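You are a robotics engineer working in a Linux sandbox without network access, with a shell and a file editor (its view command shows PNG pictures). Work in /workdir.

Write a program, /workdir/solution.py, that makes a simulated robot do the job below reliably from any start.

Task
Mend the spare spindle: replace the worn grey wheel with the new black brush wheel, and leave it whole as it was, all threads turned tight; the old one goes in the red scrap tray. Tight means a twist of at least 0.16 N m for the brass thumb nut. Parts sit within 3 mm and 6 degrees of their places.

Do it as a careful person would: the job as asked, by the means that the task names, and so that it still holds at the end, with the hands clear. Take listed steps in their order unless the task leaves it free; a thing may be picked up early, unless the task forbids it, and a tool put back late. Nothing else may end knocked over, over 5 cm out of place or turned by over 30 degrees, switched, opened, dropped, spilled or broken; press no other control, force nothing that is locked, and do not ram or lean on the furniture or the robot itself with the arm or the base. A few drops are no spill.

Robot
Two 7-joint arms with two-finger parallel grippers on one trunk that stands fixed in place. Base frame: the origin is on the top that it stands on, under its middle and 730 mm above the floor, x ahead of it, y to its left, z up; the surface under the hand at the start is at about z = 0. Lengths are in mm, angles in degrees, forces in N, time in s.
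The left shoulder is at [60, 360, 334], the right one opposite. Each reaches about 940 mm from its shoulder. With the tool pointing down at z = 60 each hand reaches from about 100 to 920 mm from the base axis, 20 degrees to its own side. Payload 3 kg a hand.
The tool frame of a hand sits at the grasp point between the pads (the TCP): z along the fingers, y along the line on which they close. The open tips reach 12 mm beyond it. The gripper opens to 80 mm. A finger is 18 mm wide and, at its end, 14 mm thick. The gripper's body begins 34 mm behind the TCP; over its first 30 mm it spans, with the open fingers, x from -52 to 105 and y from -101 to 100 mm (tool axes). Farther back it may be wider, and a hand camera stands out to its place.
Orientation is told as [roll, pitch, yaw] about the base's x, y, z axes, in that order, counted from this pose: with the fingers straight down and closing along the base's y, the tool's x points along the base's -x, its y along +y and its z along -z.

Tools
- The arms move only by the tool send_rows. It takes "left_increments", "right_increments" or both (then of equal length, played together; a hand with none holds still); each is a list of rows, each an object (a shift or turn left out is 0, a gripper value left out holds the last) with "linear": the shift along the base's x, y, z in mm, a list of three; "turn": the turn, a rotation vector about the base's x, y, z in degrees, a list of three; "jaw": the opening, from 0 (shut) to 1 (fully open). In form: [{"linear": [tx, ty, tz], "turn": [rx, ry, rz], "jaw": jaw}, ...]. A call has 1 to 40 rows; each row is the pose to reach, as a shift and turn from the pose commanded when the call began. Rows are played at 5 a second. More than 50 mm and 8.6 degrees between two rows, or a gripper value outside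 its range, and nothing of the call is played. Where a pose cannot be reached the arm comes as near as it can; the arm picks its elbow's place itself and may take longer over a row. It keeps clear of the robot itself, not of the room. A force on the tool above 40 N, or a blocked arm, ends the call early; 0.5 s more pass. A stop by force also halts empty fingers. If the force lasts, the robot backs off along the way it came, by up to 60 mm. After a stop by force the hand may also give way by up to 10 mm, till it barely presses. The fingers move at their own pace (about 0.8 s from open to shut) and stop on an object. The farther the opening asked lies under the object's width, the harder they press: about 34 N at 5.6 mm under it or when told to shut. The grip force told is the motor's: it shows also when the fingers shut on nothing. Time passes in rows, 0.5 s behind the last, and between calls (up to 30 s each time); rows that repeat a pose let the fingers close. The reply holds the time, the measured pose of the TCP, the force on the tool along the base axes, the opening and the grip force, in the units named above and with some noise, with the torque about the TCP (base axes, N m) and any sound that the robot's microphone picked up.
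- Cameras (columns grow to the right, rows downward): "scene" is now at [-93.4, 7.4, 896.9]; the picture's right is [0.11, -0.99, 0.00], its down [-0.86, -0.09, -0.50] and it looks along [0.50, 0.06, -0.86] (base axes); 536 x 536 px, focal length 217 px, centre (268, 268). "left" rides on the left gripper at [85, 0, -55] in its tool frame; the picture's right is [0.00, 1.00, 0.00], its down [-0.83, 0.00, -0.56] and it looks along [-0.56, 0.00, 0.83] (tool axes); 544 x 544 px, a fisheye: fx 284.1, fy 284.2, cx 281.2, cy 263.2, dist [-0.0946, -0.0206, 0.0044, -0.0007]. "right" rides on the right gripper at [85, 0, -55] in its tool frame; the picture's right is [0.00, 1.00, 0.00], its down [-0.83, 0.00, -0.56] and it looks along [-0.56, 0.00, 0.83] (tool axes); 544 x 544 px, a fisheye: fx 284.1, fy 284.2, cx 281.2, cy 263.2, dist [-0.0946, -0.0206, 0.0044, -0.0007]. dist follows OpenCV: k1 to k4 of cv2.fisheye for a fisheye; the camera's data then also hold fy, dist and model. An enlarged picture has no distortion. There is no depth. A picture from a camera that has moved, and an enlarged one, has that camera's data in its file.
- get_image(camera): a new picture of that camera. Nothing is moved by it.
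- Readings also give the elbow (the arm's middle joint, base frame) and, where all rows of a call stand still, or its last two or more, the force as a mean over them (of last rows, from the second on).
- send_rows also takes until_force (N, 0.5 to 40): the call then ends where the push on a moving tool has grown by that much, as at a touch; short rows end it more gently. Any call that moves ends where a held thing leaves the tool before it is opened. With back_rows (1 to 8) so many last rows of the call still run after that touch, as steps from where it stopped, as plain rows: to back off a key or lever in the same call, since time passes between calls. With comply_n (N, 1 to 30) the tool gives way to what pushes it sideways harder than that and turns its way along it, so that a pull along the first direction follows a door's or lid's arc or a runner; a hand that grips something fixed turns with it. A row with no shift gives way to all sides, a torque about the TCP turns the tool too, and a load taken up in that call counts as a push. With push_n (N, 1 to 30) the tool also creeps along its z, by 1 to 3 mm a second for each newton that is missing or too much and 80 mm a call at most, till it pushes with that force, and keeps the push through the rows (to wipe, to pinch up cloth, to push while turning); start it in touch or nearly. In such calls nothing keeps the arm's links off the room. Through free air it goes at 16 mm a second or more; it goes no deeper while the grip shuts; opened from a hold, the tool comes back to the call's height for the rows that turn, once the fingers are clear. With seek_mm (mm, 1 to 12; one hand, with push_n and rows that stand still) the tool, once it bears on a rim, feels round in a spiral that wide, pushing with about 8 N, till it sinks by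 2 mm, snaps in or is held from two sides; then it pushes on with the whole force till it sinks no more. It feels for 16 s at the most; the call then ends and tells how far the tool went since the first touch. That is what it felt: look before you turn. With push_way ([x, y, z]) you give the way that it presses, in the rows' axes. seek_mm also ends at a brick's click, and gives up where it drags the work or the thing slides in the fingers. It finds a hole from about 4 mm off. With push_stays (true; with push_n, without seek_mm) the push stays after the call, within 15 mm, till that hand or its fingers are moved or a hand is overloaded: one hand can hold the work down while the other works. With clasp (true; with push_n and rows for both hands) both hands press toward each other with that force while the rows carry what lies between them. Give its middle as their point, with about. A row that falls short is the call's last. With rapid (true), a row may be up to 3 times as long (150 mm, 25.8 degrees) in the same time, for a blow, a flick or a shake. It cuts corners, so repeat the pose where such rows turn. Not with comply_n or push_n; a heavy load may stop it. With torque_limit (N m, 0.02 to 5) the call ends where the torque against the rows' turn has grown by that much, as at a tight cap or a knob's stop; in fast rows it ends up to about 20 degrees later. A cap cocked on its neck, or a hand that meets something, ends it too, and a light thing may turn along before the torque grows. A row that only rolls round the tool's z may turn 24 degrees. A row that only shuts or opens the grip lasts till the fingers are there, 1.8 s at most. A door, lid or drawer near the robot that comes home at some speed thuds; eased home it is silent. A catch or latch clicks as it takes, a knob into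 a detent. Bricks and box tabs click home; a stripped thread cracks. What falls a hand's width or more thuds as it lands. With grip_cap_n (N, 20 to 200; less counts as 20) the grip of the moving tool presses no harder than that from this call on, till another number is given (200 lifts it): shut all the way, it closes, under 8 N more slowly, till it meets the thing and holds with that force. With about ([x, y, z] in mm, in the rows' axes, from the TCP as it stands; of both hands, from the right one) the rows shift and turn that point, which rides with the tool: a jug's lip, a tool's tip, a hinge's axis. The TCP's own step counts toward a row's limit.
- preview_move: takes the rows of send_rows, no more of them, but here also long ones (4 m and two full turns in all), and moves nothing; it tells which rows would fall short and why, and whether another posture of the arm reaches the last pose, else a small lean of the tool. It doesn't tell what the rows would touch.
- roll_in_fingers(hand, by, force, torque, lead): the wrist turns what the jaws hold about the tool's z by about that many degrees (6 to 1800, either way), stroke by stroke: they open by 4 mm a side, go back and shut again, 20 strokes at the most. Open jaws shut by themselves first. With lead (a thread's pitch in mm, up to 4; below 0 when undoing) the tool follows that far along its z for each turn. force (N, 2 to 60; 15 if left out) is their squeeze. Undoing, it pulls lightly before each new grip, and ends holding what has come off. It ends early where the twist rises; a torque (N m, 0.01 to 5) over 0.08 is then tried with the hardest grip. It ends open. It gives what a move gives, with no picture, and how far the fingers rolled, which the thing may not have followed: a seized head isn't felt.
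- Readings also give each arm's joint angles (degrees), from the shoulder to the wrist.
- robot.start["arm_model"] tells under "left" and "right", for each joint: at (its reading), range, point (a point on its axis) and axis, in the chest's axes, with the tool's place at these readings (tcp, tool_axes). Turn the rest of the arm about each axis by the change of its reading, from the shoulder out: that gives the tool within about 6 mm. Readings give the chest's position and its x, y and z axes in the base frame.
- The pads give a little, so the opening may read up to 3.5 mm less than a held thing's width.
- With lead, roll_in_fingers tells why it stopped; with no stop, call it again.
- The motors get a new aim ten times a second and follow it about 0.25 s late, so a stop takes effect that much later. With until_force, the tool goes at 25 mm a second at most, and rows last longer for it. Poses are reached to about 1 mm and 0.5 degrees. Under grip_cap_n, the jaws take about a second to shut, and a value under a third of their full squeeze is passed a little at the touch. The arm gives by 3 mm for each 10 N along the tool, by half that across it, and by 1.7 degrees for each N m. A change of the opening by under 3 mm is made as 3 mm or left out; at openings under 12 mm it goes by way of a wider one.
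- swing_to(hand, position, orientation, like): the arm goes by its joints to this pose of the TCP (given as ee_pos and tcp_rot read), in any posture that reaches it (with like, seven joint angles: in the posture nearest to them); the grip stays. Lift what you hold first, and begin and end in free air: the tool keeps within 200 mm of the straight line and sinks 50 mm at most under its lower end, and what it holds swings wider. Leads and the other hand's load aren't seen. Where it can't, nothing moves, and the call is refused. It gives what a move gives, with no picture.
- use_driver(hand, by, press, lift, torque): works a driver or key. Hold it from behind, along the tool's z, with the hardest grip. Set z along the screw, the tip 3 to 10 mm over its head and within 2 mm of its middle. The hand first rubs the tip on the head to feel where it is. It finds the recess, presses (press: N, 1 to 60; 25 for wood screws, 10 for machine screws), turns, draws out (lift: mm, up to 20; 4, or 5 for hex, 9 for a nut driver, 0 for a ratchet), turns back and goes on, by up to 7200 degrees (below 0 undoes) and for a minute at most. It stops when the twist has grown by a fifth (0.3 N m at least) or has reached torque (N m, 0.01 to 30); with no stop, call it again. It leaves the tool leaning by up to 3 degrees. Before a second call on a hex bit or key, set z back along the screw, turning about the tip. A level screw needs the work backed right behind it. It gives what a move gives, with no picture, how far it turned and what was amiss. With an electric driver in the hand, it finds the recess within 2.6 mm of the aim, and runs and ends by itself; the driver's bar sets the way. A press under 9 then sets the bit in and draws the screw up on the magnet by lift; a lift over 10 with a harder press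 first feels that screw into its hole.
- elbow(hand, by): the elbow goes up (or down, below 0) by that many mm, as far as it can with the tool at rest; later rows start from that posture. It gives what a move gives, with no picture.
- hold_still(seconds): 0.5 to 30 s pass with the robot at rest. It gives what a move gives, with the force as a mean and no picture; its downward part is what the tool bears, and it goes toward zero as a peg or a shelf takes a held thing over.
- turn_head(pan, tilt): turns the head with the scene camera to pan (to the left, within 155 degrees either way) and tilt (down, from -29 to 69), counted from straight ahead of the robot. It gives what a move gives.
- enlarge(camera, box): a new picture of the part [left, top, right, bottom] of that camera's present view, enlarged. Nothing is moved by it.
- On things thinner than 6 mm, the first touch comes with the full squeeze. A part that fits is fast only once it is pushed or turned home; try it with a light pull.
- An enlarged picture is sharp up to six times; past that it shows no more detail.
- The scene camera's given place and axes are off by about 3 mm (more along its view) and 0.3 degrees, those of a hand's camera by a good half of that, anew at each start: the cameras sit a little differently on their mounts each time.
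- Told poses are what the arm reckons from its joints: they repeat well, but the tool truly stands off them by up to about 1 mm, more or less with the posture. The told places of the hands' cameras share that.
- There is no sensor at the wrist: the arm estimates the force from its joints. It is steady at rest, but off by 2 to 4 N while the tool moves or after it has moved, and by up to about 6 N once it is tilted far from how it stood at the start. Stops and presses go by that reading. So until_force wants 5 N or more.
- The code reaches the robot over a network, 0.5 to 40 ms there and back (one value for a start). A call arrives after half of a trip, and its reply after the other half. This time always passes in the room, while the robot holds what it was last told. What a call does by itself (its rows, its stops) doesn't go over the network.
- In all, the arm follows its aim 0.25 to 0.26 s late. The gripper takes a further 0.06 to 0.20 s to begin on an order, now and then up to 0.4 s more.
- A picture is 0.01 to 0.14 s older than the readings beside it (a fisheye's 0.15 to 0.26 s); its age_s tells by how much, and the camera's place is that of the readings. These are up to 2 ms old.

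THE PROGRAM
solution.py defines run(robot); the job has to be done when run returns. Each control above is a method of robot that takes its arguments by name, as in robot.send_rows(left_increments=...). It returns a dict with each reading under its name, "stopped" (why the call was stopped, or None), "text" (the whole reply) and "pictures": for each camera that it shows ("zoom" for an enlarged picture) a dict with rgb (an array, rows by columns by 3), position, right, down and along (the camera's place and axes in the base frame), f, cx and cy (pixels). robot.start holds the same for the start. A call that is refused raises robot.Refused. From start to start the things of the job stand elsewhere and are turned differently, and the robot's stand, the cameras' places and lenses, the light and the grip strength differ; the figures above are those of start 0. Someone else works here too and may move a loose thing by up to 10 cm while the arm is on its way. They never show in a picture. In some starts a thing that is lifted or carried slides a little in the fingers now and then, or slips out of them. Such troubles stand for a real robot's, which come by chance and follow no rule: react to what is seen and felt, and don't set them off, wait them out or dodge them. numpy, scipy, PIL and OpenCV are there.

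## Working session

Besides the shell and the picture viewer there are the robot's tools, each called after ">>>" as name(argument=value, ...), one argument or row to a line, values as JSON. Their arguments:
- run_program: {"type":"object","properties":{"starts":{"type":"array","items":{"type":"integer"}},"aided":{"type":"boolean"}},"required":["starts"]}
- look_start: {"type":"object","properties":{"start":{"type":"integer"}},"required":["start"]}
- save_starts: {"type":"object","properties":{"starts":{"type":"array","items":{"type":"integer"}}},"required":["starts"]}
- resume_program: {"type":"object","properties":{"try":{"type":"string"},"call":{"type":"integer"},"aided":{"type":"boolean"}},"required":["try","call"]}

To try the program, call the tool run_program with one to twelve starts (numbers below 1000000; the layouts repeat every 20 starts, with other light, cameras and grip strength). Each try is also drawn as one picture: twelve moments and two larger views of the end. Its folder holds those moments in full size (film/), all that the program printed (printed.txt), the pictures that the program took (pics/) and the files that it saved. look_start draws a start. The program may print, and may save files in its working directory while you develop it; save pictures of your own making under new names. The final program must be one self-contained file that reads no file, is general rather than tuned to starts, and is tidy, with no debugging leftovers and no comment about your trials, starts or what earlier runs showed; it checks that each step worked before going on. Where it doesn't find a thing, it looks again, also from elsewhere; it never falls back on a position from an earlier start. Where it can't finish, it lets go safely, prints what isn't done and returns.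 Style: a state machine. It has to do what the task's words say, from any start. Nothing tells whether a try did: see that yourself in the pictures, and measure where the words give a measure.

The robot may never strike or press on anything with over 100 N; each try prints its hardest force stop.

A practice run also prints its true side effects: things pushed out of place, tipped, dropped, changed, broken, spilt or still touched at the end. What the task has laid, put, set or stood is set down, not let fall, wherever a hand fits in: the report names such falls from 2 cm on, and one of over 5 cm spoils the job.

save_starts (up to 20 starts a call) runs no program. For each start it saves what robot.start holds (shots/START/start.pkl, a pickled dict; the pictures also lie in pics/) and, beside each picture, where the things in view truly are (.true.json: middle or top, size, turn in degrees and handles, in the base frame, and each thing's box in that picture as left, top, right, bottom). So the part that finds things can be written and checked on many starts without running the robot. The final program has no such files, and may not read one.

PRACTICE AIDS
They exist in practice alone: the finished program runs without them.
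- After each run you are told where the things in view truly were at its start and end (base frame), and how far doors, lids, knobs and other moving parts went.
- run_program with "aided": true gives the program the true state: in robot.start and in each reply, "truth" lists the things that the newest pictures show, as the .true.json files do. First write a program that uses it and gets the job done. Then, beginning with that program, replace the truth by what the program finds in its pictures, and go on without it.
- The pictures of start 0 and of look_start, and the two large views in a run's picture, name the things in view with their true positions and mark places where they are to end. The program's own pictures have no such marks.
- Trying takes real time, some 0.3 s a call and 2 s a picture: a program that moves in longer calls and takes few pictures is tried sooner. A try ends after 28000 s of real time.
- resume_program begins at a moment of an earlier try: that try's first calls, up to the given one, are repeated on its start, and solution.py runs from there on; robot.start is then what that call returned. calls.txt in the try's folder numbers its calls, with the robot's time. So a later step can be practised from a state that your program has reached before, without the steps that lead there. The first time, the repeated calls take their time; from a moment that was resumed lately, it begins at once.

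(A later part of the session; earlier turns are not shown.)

```bash
cd /workdir && sed -n 1,620p solution.py
```

```text
"""Mend the spare spindle: the worn grey wheel goes in the scrap tray, the black one takes its place.

The left hand undoes the thumb nut, stands the parts on free places of the table, and stacks them again in their order.
Lengths are in mm, angles in degrees, forces in N, and places in the robot's base frame.
"""
import itertools
from collections import Counter
from dataclasses import dataclass, field
from functools import cached_property

import cv2
import numpy as np
from scipy import ndimage, optimize, signal
from scipy.spatial.distance import cdist
from scipy.spatial.transform import Rotation


# ---------------------------------------------------------------------------- the things of the job

@dataclass(frozen=True)
class Colour:
    """A colour as logarithms of red/green, blue/green and brightness, less those of the table."""
    mean: tuple
    spread: tuple
    glares: bool = False


TABLE = Colour((0.0, 0.0, 0.0), (0.06, 0.08, 2.0))
BRASS = Colour((0.33, -0.85, 0.1), (0.2, 0.42, 1.0), glares=True)
STEEL = Colour((0.12, 0.13, 0.6), (0.08, 0.1, 0.9), glares=True)
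ZINC = Colour((0.16, 0.09, -0.35), (0.08, 0.1, 0.7), glares=True)
WOOD = Colour((0.34, -0.21, 0.22), (0.1, 0.13, 0.5), glares=True)
CALICO = Colour((0.15, 0.04, 0.48), (0.08, 0.1, 0.35), glares=True)
RED = Colour((0.72, 0.09, -0.35), (0.26, 0.15, 0.7))
BROWN_BRISTLE = Colour((0.58, -0.2, -0.8), (0.18, 0.18, 0.5))
GREY_BRISTLE = Colour((0.17, 0.07, -0.55), (0.1, 0.12, 0.5))
BLACK_BRISTLE = Colour((0.14, 0.12, -1.05), (0.12, 0.15, 0.4))

LEAN = 47.0                             # leaning so far, the hand's body passes beside the shaft
PLAIN_LEANS = (0.0, LEAN / 2, LEAN)     # for a part that lies flat
LEANS = (0.0, 25.0, 50.0, -30.0)        # for one that has fallen; the hand's body still clears the table
DISC_RADIUS, BOSS_RADIUS, BORE_RADIUS, HUB_HEIGHT = 49.0, 12.0, 6.5, 12.0


@dataclass(frozen=True)
class Part:
    """A round part with a bore. The fingers hold its hub. Under that, a wheel has a disc and the nut a boss."""
    name: str
    height: float
    hub: float          # radius
    hub_colour: Colour
    grip: float         # height of the TCP over the part's top while it is held
    lean: float = LEAN
    disc_colour: Colour = None
    boss: bool = False
    clear_rim: float = 0.6      # least share of its rim that shows as an edge

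    @property
    def radius(self):
        return DISC_RADIUS if self.disc_colour else self.hub

    @property
    def reversible(self):
        return not (self.disc_colour or self.boss)

    @property
    def hub_height(self):
        return self.height if self.reversible else HUB_HEIGHT

    @property
    def bodies(self):
        """Its cylinders from the top down: radius, colour, and the depths of their faces under the top."""
        bodies = [(self.hub, self.hub_colour, 0.0, self.hub_height)]
        if self.boss:
            bodies.append((BOSS_RADIUS, self.hub_colour, HUB_HEIGHT, self.height))
        if self.disc_colour:
            bodies.append((DISC_RADIUS, self.disc_colour, HUB_HEIGHT, self.height))
            bodies.append((self.hub, self.hub_colour, self.height, self.height))
        return bodies


NUT = Part('brass thumb nut', 17.0, 17.55, BRASS, -3.0, lean=0.0, boss=True)
FLANGE = Part('clamp flange', 9.0, 24.0, STEEL, 7.5)
MOP = Part('calico mop', 30.0, 21.0, WOOD, 4.5, disc_colour=CALICO, clear_rim=0.45)
SPACER = Part('red spacer', 16.0, 15.0, RED, 3.0)
BROWN = Part('brown brush wheel', 30.0, 21.0, WOOD, 4.5, disc_colour=BROWN_BRISTLE, clear_rim=0.45)
GREY = Part('worn grey wheel', 30.0, 21.0, ZINC, 4.5, disc_colour=GREY_BRISTLE, clear_rim=0.33)
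BLACK = Part('black brush wheel', 30.0, 21.0, WOOD, 4.5, disc_colour=BLACK_BRISTLE, clear_rim=0.45)
AS_FOUND = [GREY, BROWN, SPACER, MOP, FLANGE, NUT]
MENDED = [BLACK, BROWN, SPACER, MOP, FLANGE, NUT]

SHOULDER_Z, SHAFT_TIP_Z, SHAFT_RADIUS, NUT_TOP_Z, PITCH = 40.0, 166.0, 6.0, 172.6, 1.75
PLATE_HALF, PLATE_HEIGHT = (55.0, 75.0), 16.0
TRAY_HALF, TRAY_HEIGHT, TRAY_FLOOR = 80.0, 30.0, 4.0
LEAFLET_HALF, LEAFLET_DEPTH, LEAFLET_HEIGHT, LEAFLET_SLANT = 210.0, 193.0, 265.0, 134.0

TABLE_MIDDLE = np.array([400.0, -100.0, 0.0])       # roughly
HOVER = 45.0            # over a grip, for a last look
CARRY_Z = 220.0         # a held part clears the shaft
SWING_Z = 340.0         # a swinging hand clears everything on the table


class Trouble(Exception):
    """A step did not work out as it should."""


class DeadEnd(Trouble):
    """A trouble that trying again will not cure."""


def seated_top(part):
    """Height of a part's top when it sits on the spindle."""
    if part is NUT:
        return NUT_TOP_Z
    order = AS_FOUND if part is GREY else MENDED
    return SHOULDER_Z + sum(other.height for other in order[:order.index(part) + 1])


# ---------------------------------------------------------------------------- geometry

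UP = np.array([0.0, 0.0, 1.0])
FINGERS_DOWN = np.diag([-1.0, 1.0, -1.0])


def at(xy, z):
    """Points from their places on the table and their heights."""
    xy = np.asarray(xy, float)[..., :2]
    z = np.asarray(z, float)[..., None]
    shape = np.broadcast_shapes(xy.shape[:-1], z.shape[:-1])
    return np.concatenate([np.broadcast_to(xy, shape + (2,)), np.broadcast_to(z, shape + (1,))], -1)


def grid(half, count):
    """Level offsets that fill a square, so many to a side."""
    return np.array(list(itertools.product(np.linspace(-half, half, count), repeat=2)))


def heading(angle):
    """Level unit vectors."""
    angle = np.radians(angle)
    return np.stack([np.cos(angle), np.sin(angle), np.zeros_like(angle)], -1)


def tool_axes(azimuth, lean):
    """Tool axes, as columns, with the camera's side toward azimuth and the fingers leaning that way."""
    ahead, lean = heading(azimuth), np.radians(lean)
    z = ahead * np.sin(lean) - UP * np.cos(lean)
    x = ahead * np.cos(lean) + UP * np.sin(lean)
    return np.stack([x, np.cross(z, x), z], -1)


def about_up(angle):
    """The matrix of a turn round the upright."""
    return Rotation.from_euler('z', angle, degrees=True).as_matrix()


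def turn_between(start, end):
    """Rotation vectors, in degrees about the base's axes."""
    change = end @ np.swapaxes(start, -1, -2)
    return Rotation.from_matrix(change.reshape(-1, 3, 3)).as_rotvec(degrees=True).reshape(change.shape[:-1])


def grip_place(xy, azimuth, lean):
    """Where the TCP stands when the lowest corner of the pads is abreast of an axis at xy."""
    return np.asarray(xy)[..., :2] - 2.5 * lean / LEAN * heading(azimuth)[..., :2]


def lowest_grip(lean):
    """The height of the TCP at which the fingertips just clear the table."""
    return 1.5 + 12.0 * np.cos(np.radians(lean)) + 9.0 * abs(np.sin(np.radians(lean)))


def bearing(vector):
    return np.degrees(np.arctan2(vector[1], vector[0]))


def length(vectors):
    return np.linalg.norm(vectors, axis=-1)


def best_of(entries):
    """Of entries that begin with a score, the one with the highest."""
    return max(entries, key=lambda entry: entry[0])


def ranked(entries):
    """The things of (score, thing) pairs, from the highest score down."""
    return [thing for _, thing in sorted(entries, key=lambda entry: -entry[0])]


def wrapped(angle):
    return (angle + 180.0) % 360.0 - 180.0


# ---------------------------------------------------------------------------- seeing

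class View:
    """A picture and the camera that took it."""

    def __init__(self, picture, shift=0.0):
        self.picture = picture
        self.rgb = picture['rgb'].astype(np.float32)
        self.position = np.array(picture['position']) + shift
        self.axes = np.array([picture['right'], picture['down'], picture['along']])

    def pixels(self, points):
        """Columns and rows at which points show."""
        picture = self.picture
        x, y, z = np.moveaxis((points - self.position) @ self.axes.T, -1, 0)
        if picture.get('model') == 'fisheye':
            aside = np.hypot(x, y) + 1e-9
            angle = np.arctan2(aside, z)
            scale = angle * np.polyval([*picture['dist'][::-1], 1.0], np.minimum(angle, 1.3) ** 2) / aside
        else:
            scale = 1.0 / np.maximum(z, 1e-3)
        return np.stack([picture['cx'] + picture['f'] * x * scale,
                         picture['cy'] + picture.get('fy', picture['f']) * y * scale], -1)

    def grain(self, point):
        """How many mm of a level plane one pixel covers there."""
        corners = self.pixels(point + np.array([[0.0, 0.0, 0.0], [1.0, 0.0, 0.0], [0.0, 1.0, 0.0]]))
        return abs(np.linalg.det(corners[1:] - corners[0]) + 1e-9) ** -0.5

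    def sample(self, image, points):
        """The values of an image of this view at a table of points; 0 where they are out of view."""
        where = np.clip(self.pixels(points) - 0.5, -9.0, 9999.0).astype(np.float32)
        return cv2.remap(image, where, None, cv2.INTER_LINEAR)

    def box_round(self, centre, half):
        """The square of this picture that shows a level square round a point."""
        corners = self.pixels(centre + half * np.array([[1, 1, 0], [1, -1, 0], [-1, 1, 0], [-1, -1, 0]]))
        size = min(self.rgb.shape[:2])
        side = float(np.clip(np.ptp(corners, axis=0).max(), size / 6, size * 0.7))
        left, top = np.clip(self.pixels(centre) - side / 2, 0, size - side - 1)
        return [int(left), int(top), int(left + side), int(top + side)]


class Plan:
    """A level square as a view shows it, drawn to scale: rows along x, columns along y."""

    def __init__(self, view, centre, half, finest, coarsest=None):
        grain = view.grain(centre)
        self.step = float(np.clip(0.8 * grain, finest, coarsest or 4.0 * finest))
        ticks = np.arange(-int(half / self.step), int(half / self.step) + 1) * self.step
        self.points = centre + at(np.stack(np.meshgrid(ticks, ticks, indexing='ij'), -1), 0.0)
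        smooth = cv2.GaussianBlur(view.rgb, (0, 0), max(0.5, 0.45 * self.step / grain))
        self.logs = np.log(view.sample(smooth, self.points) + 3.0)
        self.seen = view.sample(np.ones(smooth.shape[:2], np.float32), self.points) > 0.99
        self.lit = self.seen & (self.logs[..., 1] > np.log(25.0)) & (self.logs.max(-1) < np.log(250.0))

    def cells(self, points):
        """Columns and rows of this plan that lie under points."""
        return ((points - self.points[0, 0])[..., 1::-1] / self.step).astype(np.float32)

    @cached_property
    def tones(self):
        """Colours against the table's, which takes out the light and the camera's cast."""
        red, green, blue = np.moveaxis(cv2.GaussianBlur(self.logs, (0, 0), 0.8), -1, 0)
        tones = np.stack([red - green, blue - green, green], -1)
        hues = tones[self.lit][:, :2]
        if len(hues) < 100:
            raise Trouble('the place is out of view')
        table = np.median(hues[hues[:, 0] <= np.quantile(hues[:, 0], 0.25)], 0)
        for _ in range(4):
            near = length((hues - table) / TABLE.spread[:2]) < 1.0
            table = hues[near].mean(0) if near.any() else table
        tones[..., :2] -= table
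        weight = self.seen * np.exp(-0.5 * length(tones[..., :2] / TABLE.spread[:2]) ** 4) + 1e-6
        reach = int(110.0 / self.step) | 1
        tones[..., 2] -= np.average(green, weights=weight)
        tones[..., 2] -= cv2.blur(weight * tones[..., 2], (reach, reach)) / (cv2.blur(weight, (reach, reach)) + 0.1)
        return tones

    def like(self, colour):
        """From 0 to 1: how like this colour each point is."""
        like = np.exp(-0.35 * length((self.tones - colour.mean) / colour.spread) ** 2)
        glare = 0.8 * colour.glares * np.clip((np.exp(self.logs[..., 0]) - 238.0) / 14.0, 0.0, 1.0)
        return self.seen * np.maximum(like, glare)

    def table(self):
        return np.clip((self.like(TABLE) - 0.3) / 0.35, 0.0, 1.0).astype(np.float32)

    def _polar(self, radius):
        ticks = np.arange(-int(radius / self.step) - 3, int(radius / self.step) + 4) * self.step
        offsets = ticks[:, None] + 1j * ticks[None, :]
        return np.abs(offsets), np.angle(offsets)

    def zone(self, values, inner, outer):
        """The mean of the values in a ring round each point."""
        distance, _ = self._polar(outer)
        ring = (distance >= inner) & (distance <= outer)
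        return signal.fftconvolve(values, ring / ring.sum(), 'same')

    @cached_property
    def edges(self):
        """Complex numbers: how clear an edge is at each point, and twice the angle of the slope across it."""
        along_x, along_y = (ndimage.gaussian_filter(self.logs, (1, 1, 0), order) for order in ((1, 0, 0), (0, 1, 0)))
        slope = along_x + 1j * along_y
        edges = (slope ** 2).sum(-1) / ((np.abs(slope) ** 2).sum(-1) + 0.03 ** 2)
        return (edges * ndimage.binary_erosion(self.seen, iterations=3)).astype(np.complex64)

    def rings(self, radii):
        """From 0 to 1 for each radius: how much of such a circle round each point is an edge."""
        for radius in radii:
            distance, angle = self._polar(radius)
            ring = np.exp(-0.5 * ((distance - radius) / (0.7 * self.step)) ** 2)
            yield signal.fftconvolve(self.edges, ring * np.exp(-2j * angle) / ring.sum(), 'same').real

    def support(self, strokes, shifts):
        """For each shift of these strokes (pairs of points): how many mm of them follow edges, less those that miss."""
        way = (strokes[:, 1] - strokes[:, 0]) @ [1.0, 1j, 0.0] + 1e-6
        cells = self.cells(strokes.mean(1)[:, None] + at(shifts, 0.0))
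        edges = cv2.remap(self.edges[..., None].view(np.float32), cells, None, cv2.INTER_LINEAR) @ [1.0, 1j]
        return -(way.conj() ** 2 / abs(way) @ edges).real - 0.25 * abs(way).sum()

    def best(self, scores, centre, reach, allowed=None):
        """The highest peak of the scores that is within reach of the centre and allowed, and its point."""
        scores = np.where(length(self.points[..., :2] - centre[:2]) <= reach, scores, -np.inf)
        peaks = scores == ndimage.maximum_filter(scores, 9)
        order = np.argsort(-scores[peaks])[:200]
        scores, points = scores[peaks][order], self.points[peaks][order]
        if allowed:
            scores = np.where(allowed(points), scores, 0.0)
        return scores.max(), points[scores.argmax()]


def spot_part(view, part, centre, reach, allowed=None):
    """Seeks a part that lies flat with its top at the centre's height, by outline and colours: score and place."""
    plan = Plan(view, centre, reach + part.radius + 25.0, 0.7)
    outline, bore = plan.rings((part.hub, BORE_RADIUS))
    marks = [0.6 * outline + 0.4 * bore, plan.zone(plan.like(part.hub_colour), BORE_RADIUS + 2.0, part.hub - 2.0)]
    if part.disc_colour:
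        marks.append(plan.zone(plan.like(part.disc_colour), part.hub + 8.0, DISC_RADIUS - 7.0))
    else:
        marks.append(0.25 + plan.zone(plan.table(), part.hub + 8.0, part.hub + 16.0))
    scores = np.prod(np.clip(marks, 0.0, 1.0), 0) ** (1 / 3) * np.clip(marks[0] / 0.45, 0.0, 1.0)
< truncated lines 337-350 >
...ne * (0.8 + 0.2 * plan.zone(like, 0.0, size / 2)), centre, reach)


def spot_spindle(view, centre, reach, allowed=None):
    """Seeks the nut on top of the mop, with the table round that: score and place."""
    nut = Plan(view, at(centre, NUT_TOP_Z), reach + 90.0, 1.5)
    mop = Plan(view, at(centre, seated_top(MOP) - HUB_HEIGHT), reach + 90.0, nut.step, nut.step)
    marks = [0.2 + next(nut.rings((NUT.hub,))), nut.zone(nut.like(BRASS), BORE_RADIUS + 2.0, NUT.hub - 2.0),
             next(mop.rings((DISC_RADIUS,))), mop.zone(mop.like(CALICO), 36.0, DISC_RADIUS - 3.0),
             1.5 * mop.zone(mop.table(), DISC_RADIUS + 6.0, DISC_RADIUS + 30.0)]
    return nut.best(np.prod(np.clip(marks, 0.0, 1.0), 0) ** 0.25, centre, reach, allowed)


def spot_tray(view, centre, reach):
    """Seeks the red square, of which a part may be hidden: score, place and yaw."""
    plan = Plan(view, centre, reach + 130.0, 2.5)
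    red = np.clip((plan.tones[..., 0] - 0.35) / 0.2, 0.0, 1.0) * (plan.tones[..., 1] > -0.15)
    evidence = red * plan.seen - plan.table()
    ticks = np.arange(-int(145.0 / plan.step), int(145.0 / plan.step) + 1) * plan.step
    offsets = at(np.stack(np.meshgrid(ticks, ticks, indexing='ij'), -1), 0.0)
    found = []
    for yaw in np.arange(-45.0, 45.0, 5.0):
        out = np.maximum(np.abs(offsets @ heading(yaw)), np.abs(offsets @ heading(yaw + 90.0))) - TRAY_HALF
        inside, outside = (out < 0.0) & (out > -20.0), (out > 6.0) & (out < 22.0)
        marks = [signal.fftconvolve(evidence, band / band.sum(), 'same') for band in (inside, outside)]
        found.append((*plan.best(np.sqrt(np.maximum(marks[0], 0.0) * np.maximum(-marks[1], 0.0)), centre, reach), yaw))
    return best_of(found)


def spot_edges(views):
    """The table's far, left and right edges, as most of these views show them."""
    found = []
    for view in views:
        plan = Plan(view, TABLE_MIDDLE, 850.0, 5.0)
        pieces, _ = ndimage.label(ndimage.binary_opening(plan.table() * plan.lit > 0.5, iterations=2))
        sizes = np.bincount(pieces[pieces > 0], minlength=1)
        top = plan.points[(sizes[pieces] > 0.25 * sizes.max()) & (plan.points[..., 0] > 250.0)]
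        found.append(np.quantile(top[:, [0, 1, 1]] * [1, 1, -1], 0.998, 0) if len(top) else np.zeros(3))
    return np.median(found, 0) * [1, 1, -1]


def spot_leaflet(views, edges):
    """Seeks the leaflet as a shape that hides the table: its foot and yaw, or None for the foot."""
    plans = [Plan(view, TABLE_MIDDLE, 850.0, 5.0) for view in views]
    maps = [np.dstack([plan.table() * plan.lit, plan.lit]).astype(np.float32) for plan in plans]

    def table_at(feet, yaw, spots):
        """How much table shows at spots given as (back from the foot, across, up)."""
        points = at(feet, 0.0)[:, None] + np.array(spots) @ np.array([heading(yaw), heading(yaw + 90.0), UP])
        table, lit = sum(cv2.remap(image, plan.cells(along_ray(view, points, 0.0)), None, cv2.INTER_LINEAR).sum(1)
                         for view, plan, image in zip(views, plans, maps)).T
        return (table + 0.5) / (lit + 1.0)

    slant, across = LEAFLET_SLANT / LEAFLET_HEIGHT, np.linspace(-1.0, 1.0, 15) * (LEAFLET_HALF - 8.0)
    face = [(slant * up, side, up) for up in (6.0, 15.0) for side in across]
    face += [(slant * up, side, up) for up in (30.0, 50.0, 70.0, 90.0) for side in across[[0, -1]]]
    front = [(back, side, 0.0) for back in (-7.0, -16.0) for side in across]
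    flanks = [(slant * up, way * (LEAFLET_HALF + out), up) for up in (0.0, 15.0, 30.0, 50.0) for way in (-1, 1)
              for out in (8.0, 20.0)]
    feet = np.array(list(itertools.product(np.arange(250.0, edges[0] - 80.0, 5.0), np.arange(edges[2], edges[1], 8.0))))
    best = (0.3, None, 0.0)
    for yaw in np.arange(-45.0, 46.0, 3.0):
        scores = (table_at(feet, yaw, front) + table_at(feet, yaw, flanks)) / 2 - 1.5 * table_at(feet, yaw, face)
        best = best_of([best, (scores.max(), feet[scores.argmax()], yaw)])
    return best[1:]


def gauge_top(view, part, guess, reach, rises=(0.0,), bore=True):
    """Measures the middle of a part's top from the edges of hub and bore: (share of edge found, point).

    It lies within reach of the guess, and is sought at these heights over it. Its distance from the camera comes
    from its size.
    """
    circles = (part.hub, BORE_RADIUS) if bore else (part.hub,)

    def at_rise(rise):
        centre = guess + rise * UP
        plan = Plan(view, centre, reach + part.hub + 4.0, 0.4)
        return plan.best(sum(plan.rings(circles)), centre, reach)

    _, top = best_of(map(at_rise, rises))
    smooth = cv2.GaussianBlur(view.rgb, (0, 0), 0.8) / 100.0
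    spokes = np.tile(heading(np.arange(0.0, 360.0, 4.0)), (len(circles), 1))
    radii = np.repeat(circles, len(spokes) // len(circles))
    slack = max(0.12, 0.5 * view.grain(top)) + 0.2 * (part is NUT) * (radii == part.hub)
    for window in (1.5, 0.8):
        steps = np.linspace(-window, window, 31)
        points = top + (radii[:, None] + steps)[..., None] * spokes[:, None]
        contrast = length(np.gradient(ndimage.gaussian_filter1d(view.sample(smooth, points), 1.0, axis=1), axis=1))
        peak = contrast.argmax(1)
        clear = (peak > 0) & (peak < len(steps) - 1) & (contrast.max(1) > 0.04 * window / 15 / view.grain(top) / 3)
        rays = points[np.arange(len(peak)), peak] - view.position

        def misfit(middle):
            edge = view.position + rays * (middle[2] - view.position[2]) / rays[:, 2:]
            return ((length(edge - middle) - radii) / slack)[clear]

        if clear.sum() < 20:
            return 0.0, top
        top = optimize.least_squares(misfit, top, loss='cauchy').x
    return np.sum(np.abs(misfit(top)) < 1.5) / len(radii), top


def along_ray(view, points, z):
    """The points at height z that show where these do."""
    return view.position + (points - view.position) * (z - view.position[2]) / (points[..., 2:] - view.position[2])


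def showing_rims(part, top, turn, eye):
    """The rims of a part with its top there, turned so, as far as they show from an eye: short strokes."""
    circles = {(radius, depth) for radius, _, *depths in part.bodies for depth in depths}
    circles |= {(BORE_RADIUS, 0.0), (BORE_RADIUS, part.height)}
    ring = heading(np.arange(0.0, 360.0, 10.0)[:, None] + [-5.0, 5.0])
    strokes = np.vstack([radius * ring - depth * UP for radius, depth in circles])
    rays = strokes[:, :1] + np.geomspace(1.0, 70.0, 9)[:, None] * ((eye - top) @ turn) / length(eye - top)
    aside, depth = length(rays[..., :2]), -rays[..., 2]
    hidden = np.any([(aside < radius) & (depth > upper) & (depth < lower) for radius, _, upper, lower in part.bodies],
                    (0, 2))
    return top + strokes[~hidden] @ turn.T


def fit_pose(views, part, guess, floors):
    """How a part lies near the guess on one of these levels, by its rims in several views: score, top and axis.

    A pose is the place of the part's middle and a level rotation vector. In the score, each view may be a little off.
    """
    coarse, fine = ([Plan(view, guess, 2.0 * part.radius + 20.0, part.radius / cells) for view in views]
                    for cells in (16.0, 45.0))

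    def placed(pose):
        turn = Rotation.from_rotvec([*pose[3:], 0.0], degrees=True).as_matrix()
        return pose[:3] + turn[:, 2] * part.height / 2, turn

    def support(pose, plans, shifts=np.zeros((1, 2))):
        rims = (along_ray(view, showing_rims(part, *placed(pose), view.position), guess[2]) for view in views)
        return np.array([plan.support(strokes, shifts) for plan, strokes in zip(plans, rims)])

    def refine(pose, plans):
        corners = pose + plans[0].step * np.vstack([np.zeros(5), np.diag([1.0, 1.0, 2.0, *[90.0 / part.radius] * 2])])
        return optimize.minimize(lambda moved: -support(moved, plans).sum(), pose, method='Nelder-Mead',
                                 options={'initial_simplex': corners, 'maxfev': 150}).x

    shifts, play, hopefuls = grid(0.75 * part.radius, 21), grid(2.0, 9), []
    for tilt in np.arange(0.0, 91.0 if part.reversible else 181.0, 22.5):
        sine, cosine, found = np.sin(np.radians(tilt)), np.cos(np.radians(tilt)), []
        z = max(radius * sine + (depth - part.height / 2) * cosine
                for radius, _, *depths in part.bodies for depth in depths)
        for floor, way in itertools.product(floors, np.linspace(0.0, 360.0, int(24 * sine) + 1, endpoint=False)):
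            pose = np.r_[guess[:2], floor + z, tilt * heading(way)[:2]]
            scores = support(pose, coarse, shifts).sum(0)
            found.append((scores.max(), pose + np.r_[shifts[scores.argmax()], 0.0, 0.0, 0.0]))
        hopefuls += ranked(found)[:2]
    poses = [refine(refine(pose, coarse), fine) for pose in hopefuls]
    score, pose = best_of((support(pose, fine, play).max(1).mean(), pose) for pose in poses)
    top, turn = placed(pose)
    return score / (2.0 * np.pi * part.radius), top, turn[:, 2]


def sight_axis(sightings):
    """From the nut's top as seen in several poses: where its axis is, and how the camera is off on its mount.

    A sighting is a view, the tool's axes and the point seen. All lines of sight have to meet at the nut's height.
    """
    def misfit(unknown):
        gaps = []
        for view, tool, point in sightings:
            shift = tool @ unknown[2:]
            gaps += [*(along_ray(view, point, NUT_TOP_Z - shift[2]) + shift)[:2] - unknown[:2],
                     0.3 * (point[2] + shift[2] - NUT_TOP_Z)]
        return gaps

    unknown = optimize.least_squares(misfit, np.r_[sightings[0][2][:2], 0.0, 0.0, 0.0]).x
    return unknown[:2], unknown[2:]


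# ---------------------------------------------------------------------------- the arms' reach

class Arm:
    """Kinematics of one arm, for many postures at once."""

    HAND = np.array(            # balls in the tool frame: x, y, z, radius
        [[0, y, -6, 10] for y in (-47, -30, 30, 47)] + [[0, y, -62, 34] for y in (-72, -36, 0, 36, 72)]
        + [[0, y, -88, 30] for y in (-76, 76)] + [[-38, 0, -60, 24], [94, 0, -64, 24], [58, 0, -80, 18]]
        + [[0, 0, z, 48] for z in (-125, -170, -215, -260)], float)
    LINKS = [(3, 4, 0.0, 70), (3, 4, 0.25, 65), (3, 4, 0.5, 65), (3, 4, 0.75, 65), (3, 4, 1.0, 62),
             (4, 6, 0.5, 55)]   # balls between two joints: from, to, share of the way, radius
    WRIST_BULGE = 60.0
    REST = np.array([0.0, -48.0, 0.0, 108.0, 0.0, 105.0, 0.0])

    def __init__(self, model, chest):
        self.zero = np.array(model['at'])
        self.low, self.high = np.array(model['range']).T
        self.points = np.array(model['point']) + chest
        self.axes = np.array(model['axis']) / length(model['axis'])[:, None]
        self.tcp = np.array(model['tcp']) + chest
        self.tool = np.array(model['tool_axes']).T
        self.shoulder = self.points[0, :2]
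        self.radii = np.r_[self.HAND[:, 3], [link[3] for link in self.LINKS], 55, 55]

    def forward(self, joints):
        """TCP, tool axes, and a point and the axis of each joint."""
        turn, shift = np.tile(np.eye(3), (len(joints), 1, 1)), np.zeros((len(joints), 3))
        points, axes = [], []
        for point, axis, angle in zip(self.points, self.axes, (joints - self.zero).T):
            points.append(turn @ point + shift)
            axes.append(turn @ axis)
            turn = turn @ Rotation.from_rotvec(angle[:, None] * axis, degrees=True).as_matrix()
            shift = points[-1] - turn @ point
        return turn @ self.tcp + shift, turn @ self.tool, np.stack(points, 1), np.stack(axes, 1)

    def solve(self, joints, position, tool, rounds, stiff=None):
        """The nearest joint angles for these poses, and by how many mm they miss them."""
        lever = 300.0
        for left in range(rounds, -1, -1):
            tcp, now, points, axes = self.forward(joints)
            error = np.hstack([(position - tcp) / lever, np.radians(turn_between(now, tool))])
            if left == 0:
                return joints, lever * length(error)
            effect = np.concatenate([np.cross(axes, tcp[:, None] - points) / lever, axes], 2)
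            if stiff is not None:
                effect[:, stiff] = 0.0
            normal = np.swapaxes(effect, 1, 2) @ effect + 2e-3 * np.eye(6)
            step = np.degrees(effect @ np.linalg.solve(normal, error[..., None]))[..., 0]
            joints = joints + step / np.maximum(1.0, np.abs(step).max(1, keepdims=True) / 25.0)

    def postures(self, position, tool, swivel):
        """Elbow-up joint angles for these poses, with the upper arm rolled by swivel."""
        joints = np.tile([0.0, 10.0, 0.0, 125.0, 0.0, 55.0, 0.0], (len(position), 1))
        joints[:, 2] = swivel
        wrist = (position - 150.0 * tool[..., 2])[:, :2] - self.shoulder
        joints[:, 0] = np.degrees(np.arctan2(wrist[:, 1], wrist[:, 0])) * np.sign(self.axes[0, 2]) - swivel
        _, now, _, axes = self.forward(joints)
        side = np.einsum('ij,ij->i', np.cross(now[..., 1], tool[..., 1]), axes[:, 6])
        joints[:, 6] = np.degrees(np.arctan2(side, np.einsum('ij,ij->i', now[..., 1], tool[..., 1])))
        joints, _ = self.solve(joints, position, tool, 16, stiff=2)
        middle = (self.low + self.high) / 2
        return middle + wrapped(joints - middle)

    def balls(self, joints):
        """Centres of the balls that wrap the hand, the wrist and the forearm."""
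        tcp, tool, points, axes = self.forward(joints)
        hand = tcp[:, None] + np.einsum('nij,kj->nki', tool, self.HAND[:, :3])
        links = [points[:, a] + share * (points[:, b] - points[:, a]) for a, b, share, _ in self.LINKS]
        links += [points[:, 5] + way * self.WRIST_BULGE * axes[:, 5] for way in (-1, 1)]
        return np.concatenate([hand, np.stack(links, 1)], 1)

    def margin(self, joints):
        return np.minimum(joints - self.low, self.high - joints).min(-1)


def off_post(points, xy, radius, top, bottom=0.0):
    """Distance from an upright cylinder."""
    return beyond(length(points[..., :2] - xy) - radius, np.maximum(points[..., 2] - top, bottom - points[..., 2]))


def off_box(points, xy, yaw, half, top):
    """Distance from a box that stands on the table."""
    offset = points - at(xy, 0.0)
    return beyond(beyond(np.abs(offset @ heading(yaw)) - half[0], np.abs(offset @ heading(yaw + 90.0)) - half[1]),
                  points[..., 2] - top)


def beyond(one, other):
    """Distance from a corner, given the distances beyond its two faces."""
    return np.hypot(np.maximum(one, 0), np.maximum(other, 0)) + np.minimum(np.maximum(one, other), 0)


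def righting(part, cant, leans=LEANS):
    """For a part whose axis lies so in the tool frame: the lean that stands it best, and how high the axis rises."""
    rises = [(tool_axes(0.0, lean) @ cant)[2] for lean in leans]
    rises = np.abs(rises) if part.reversible else np.array(rises)
```

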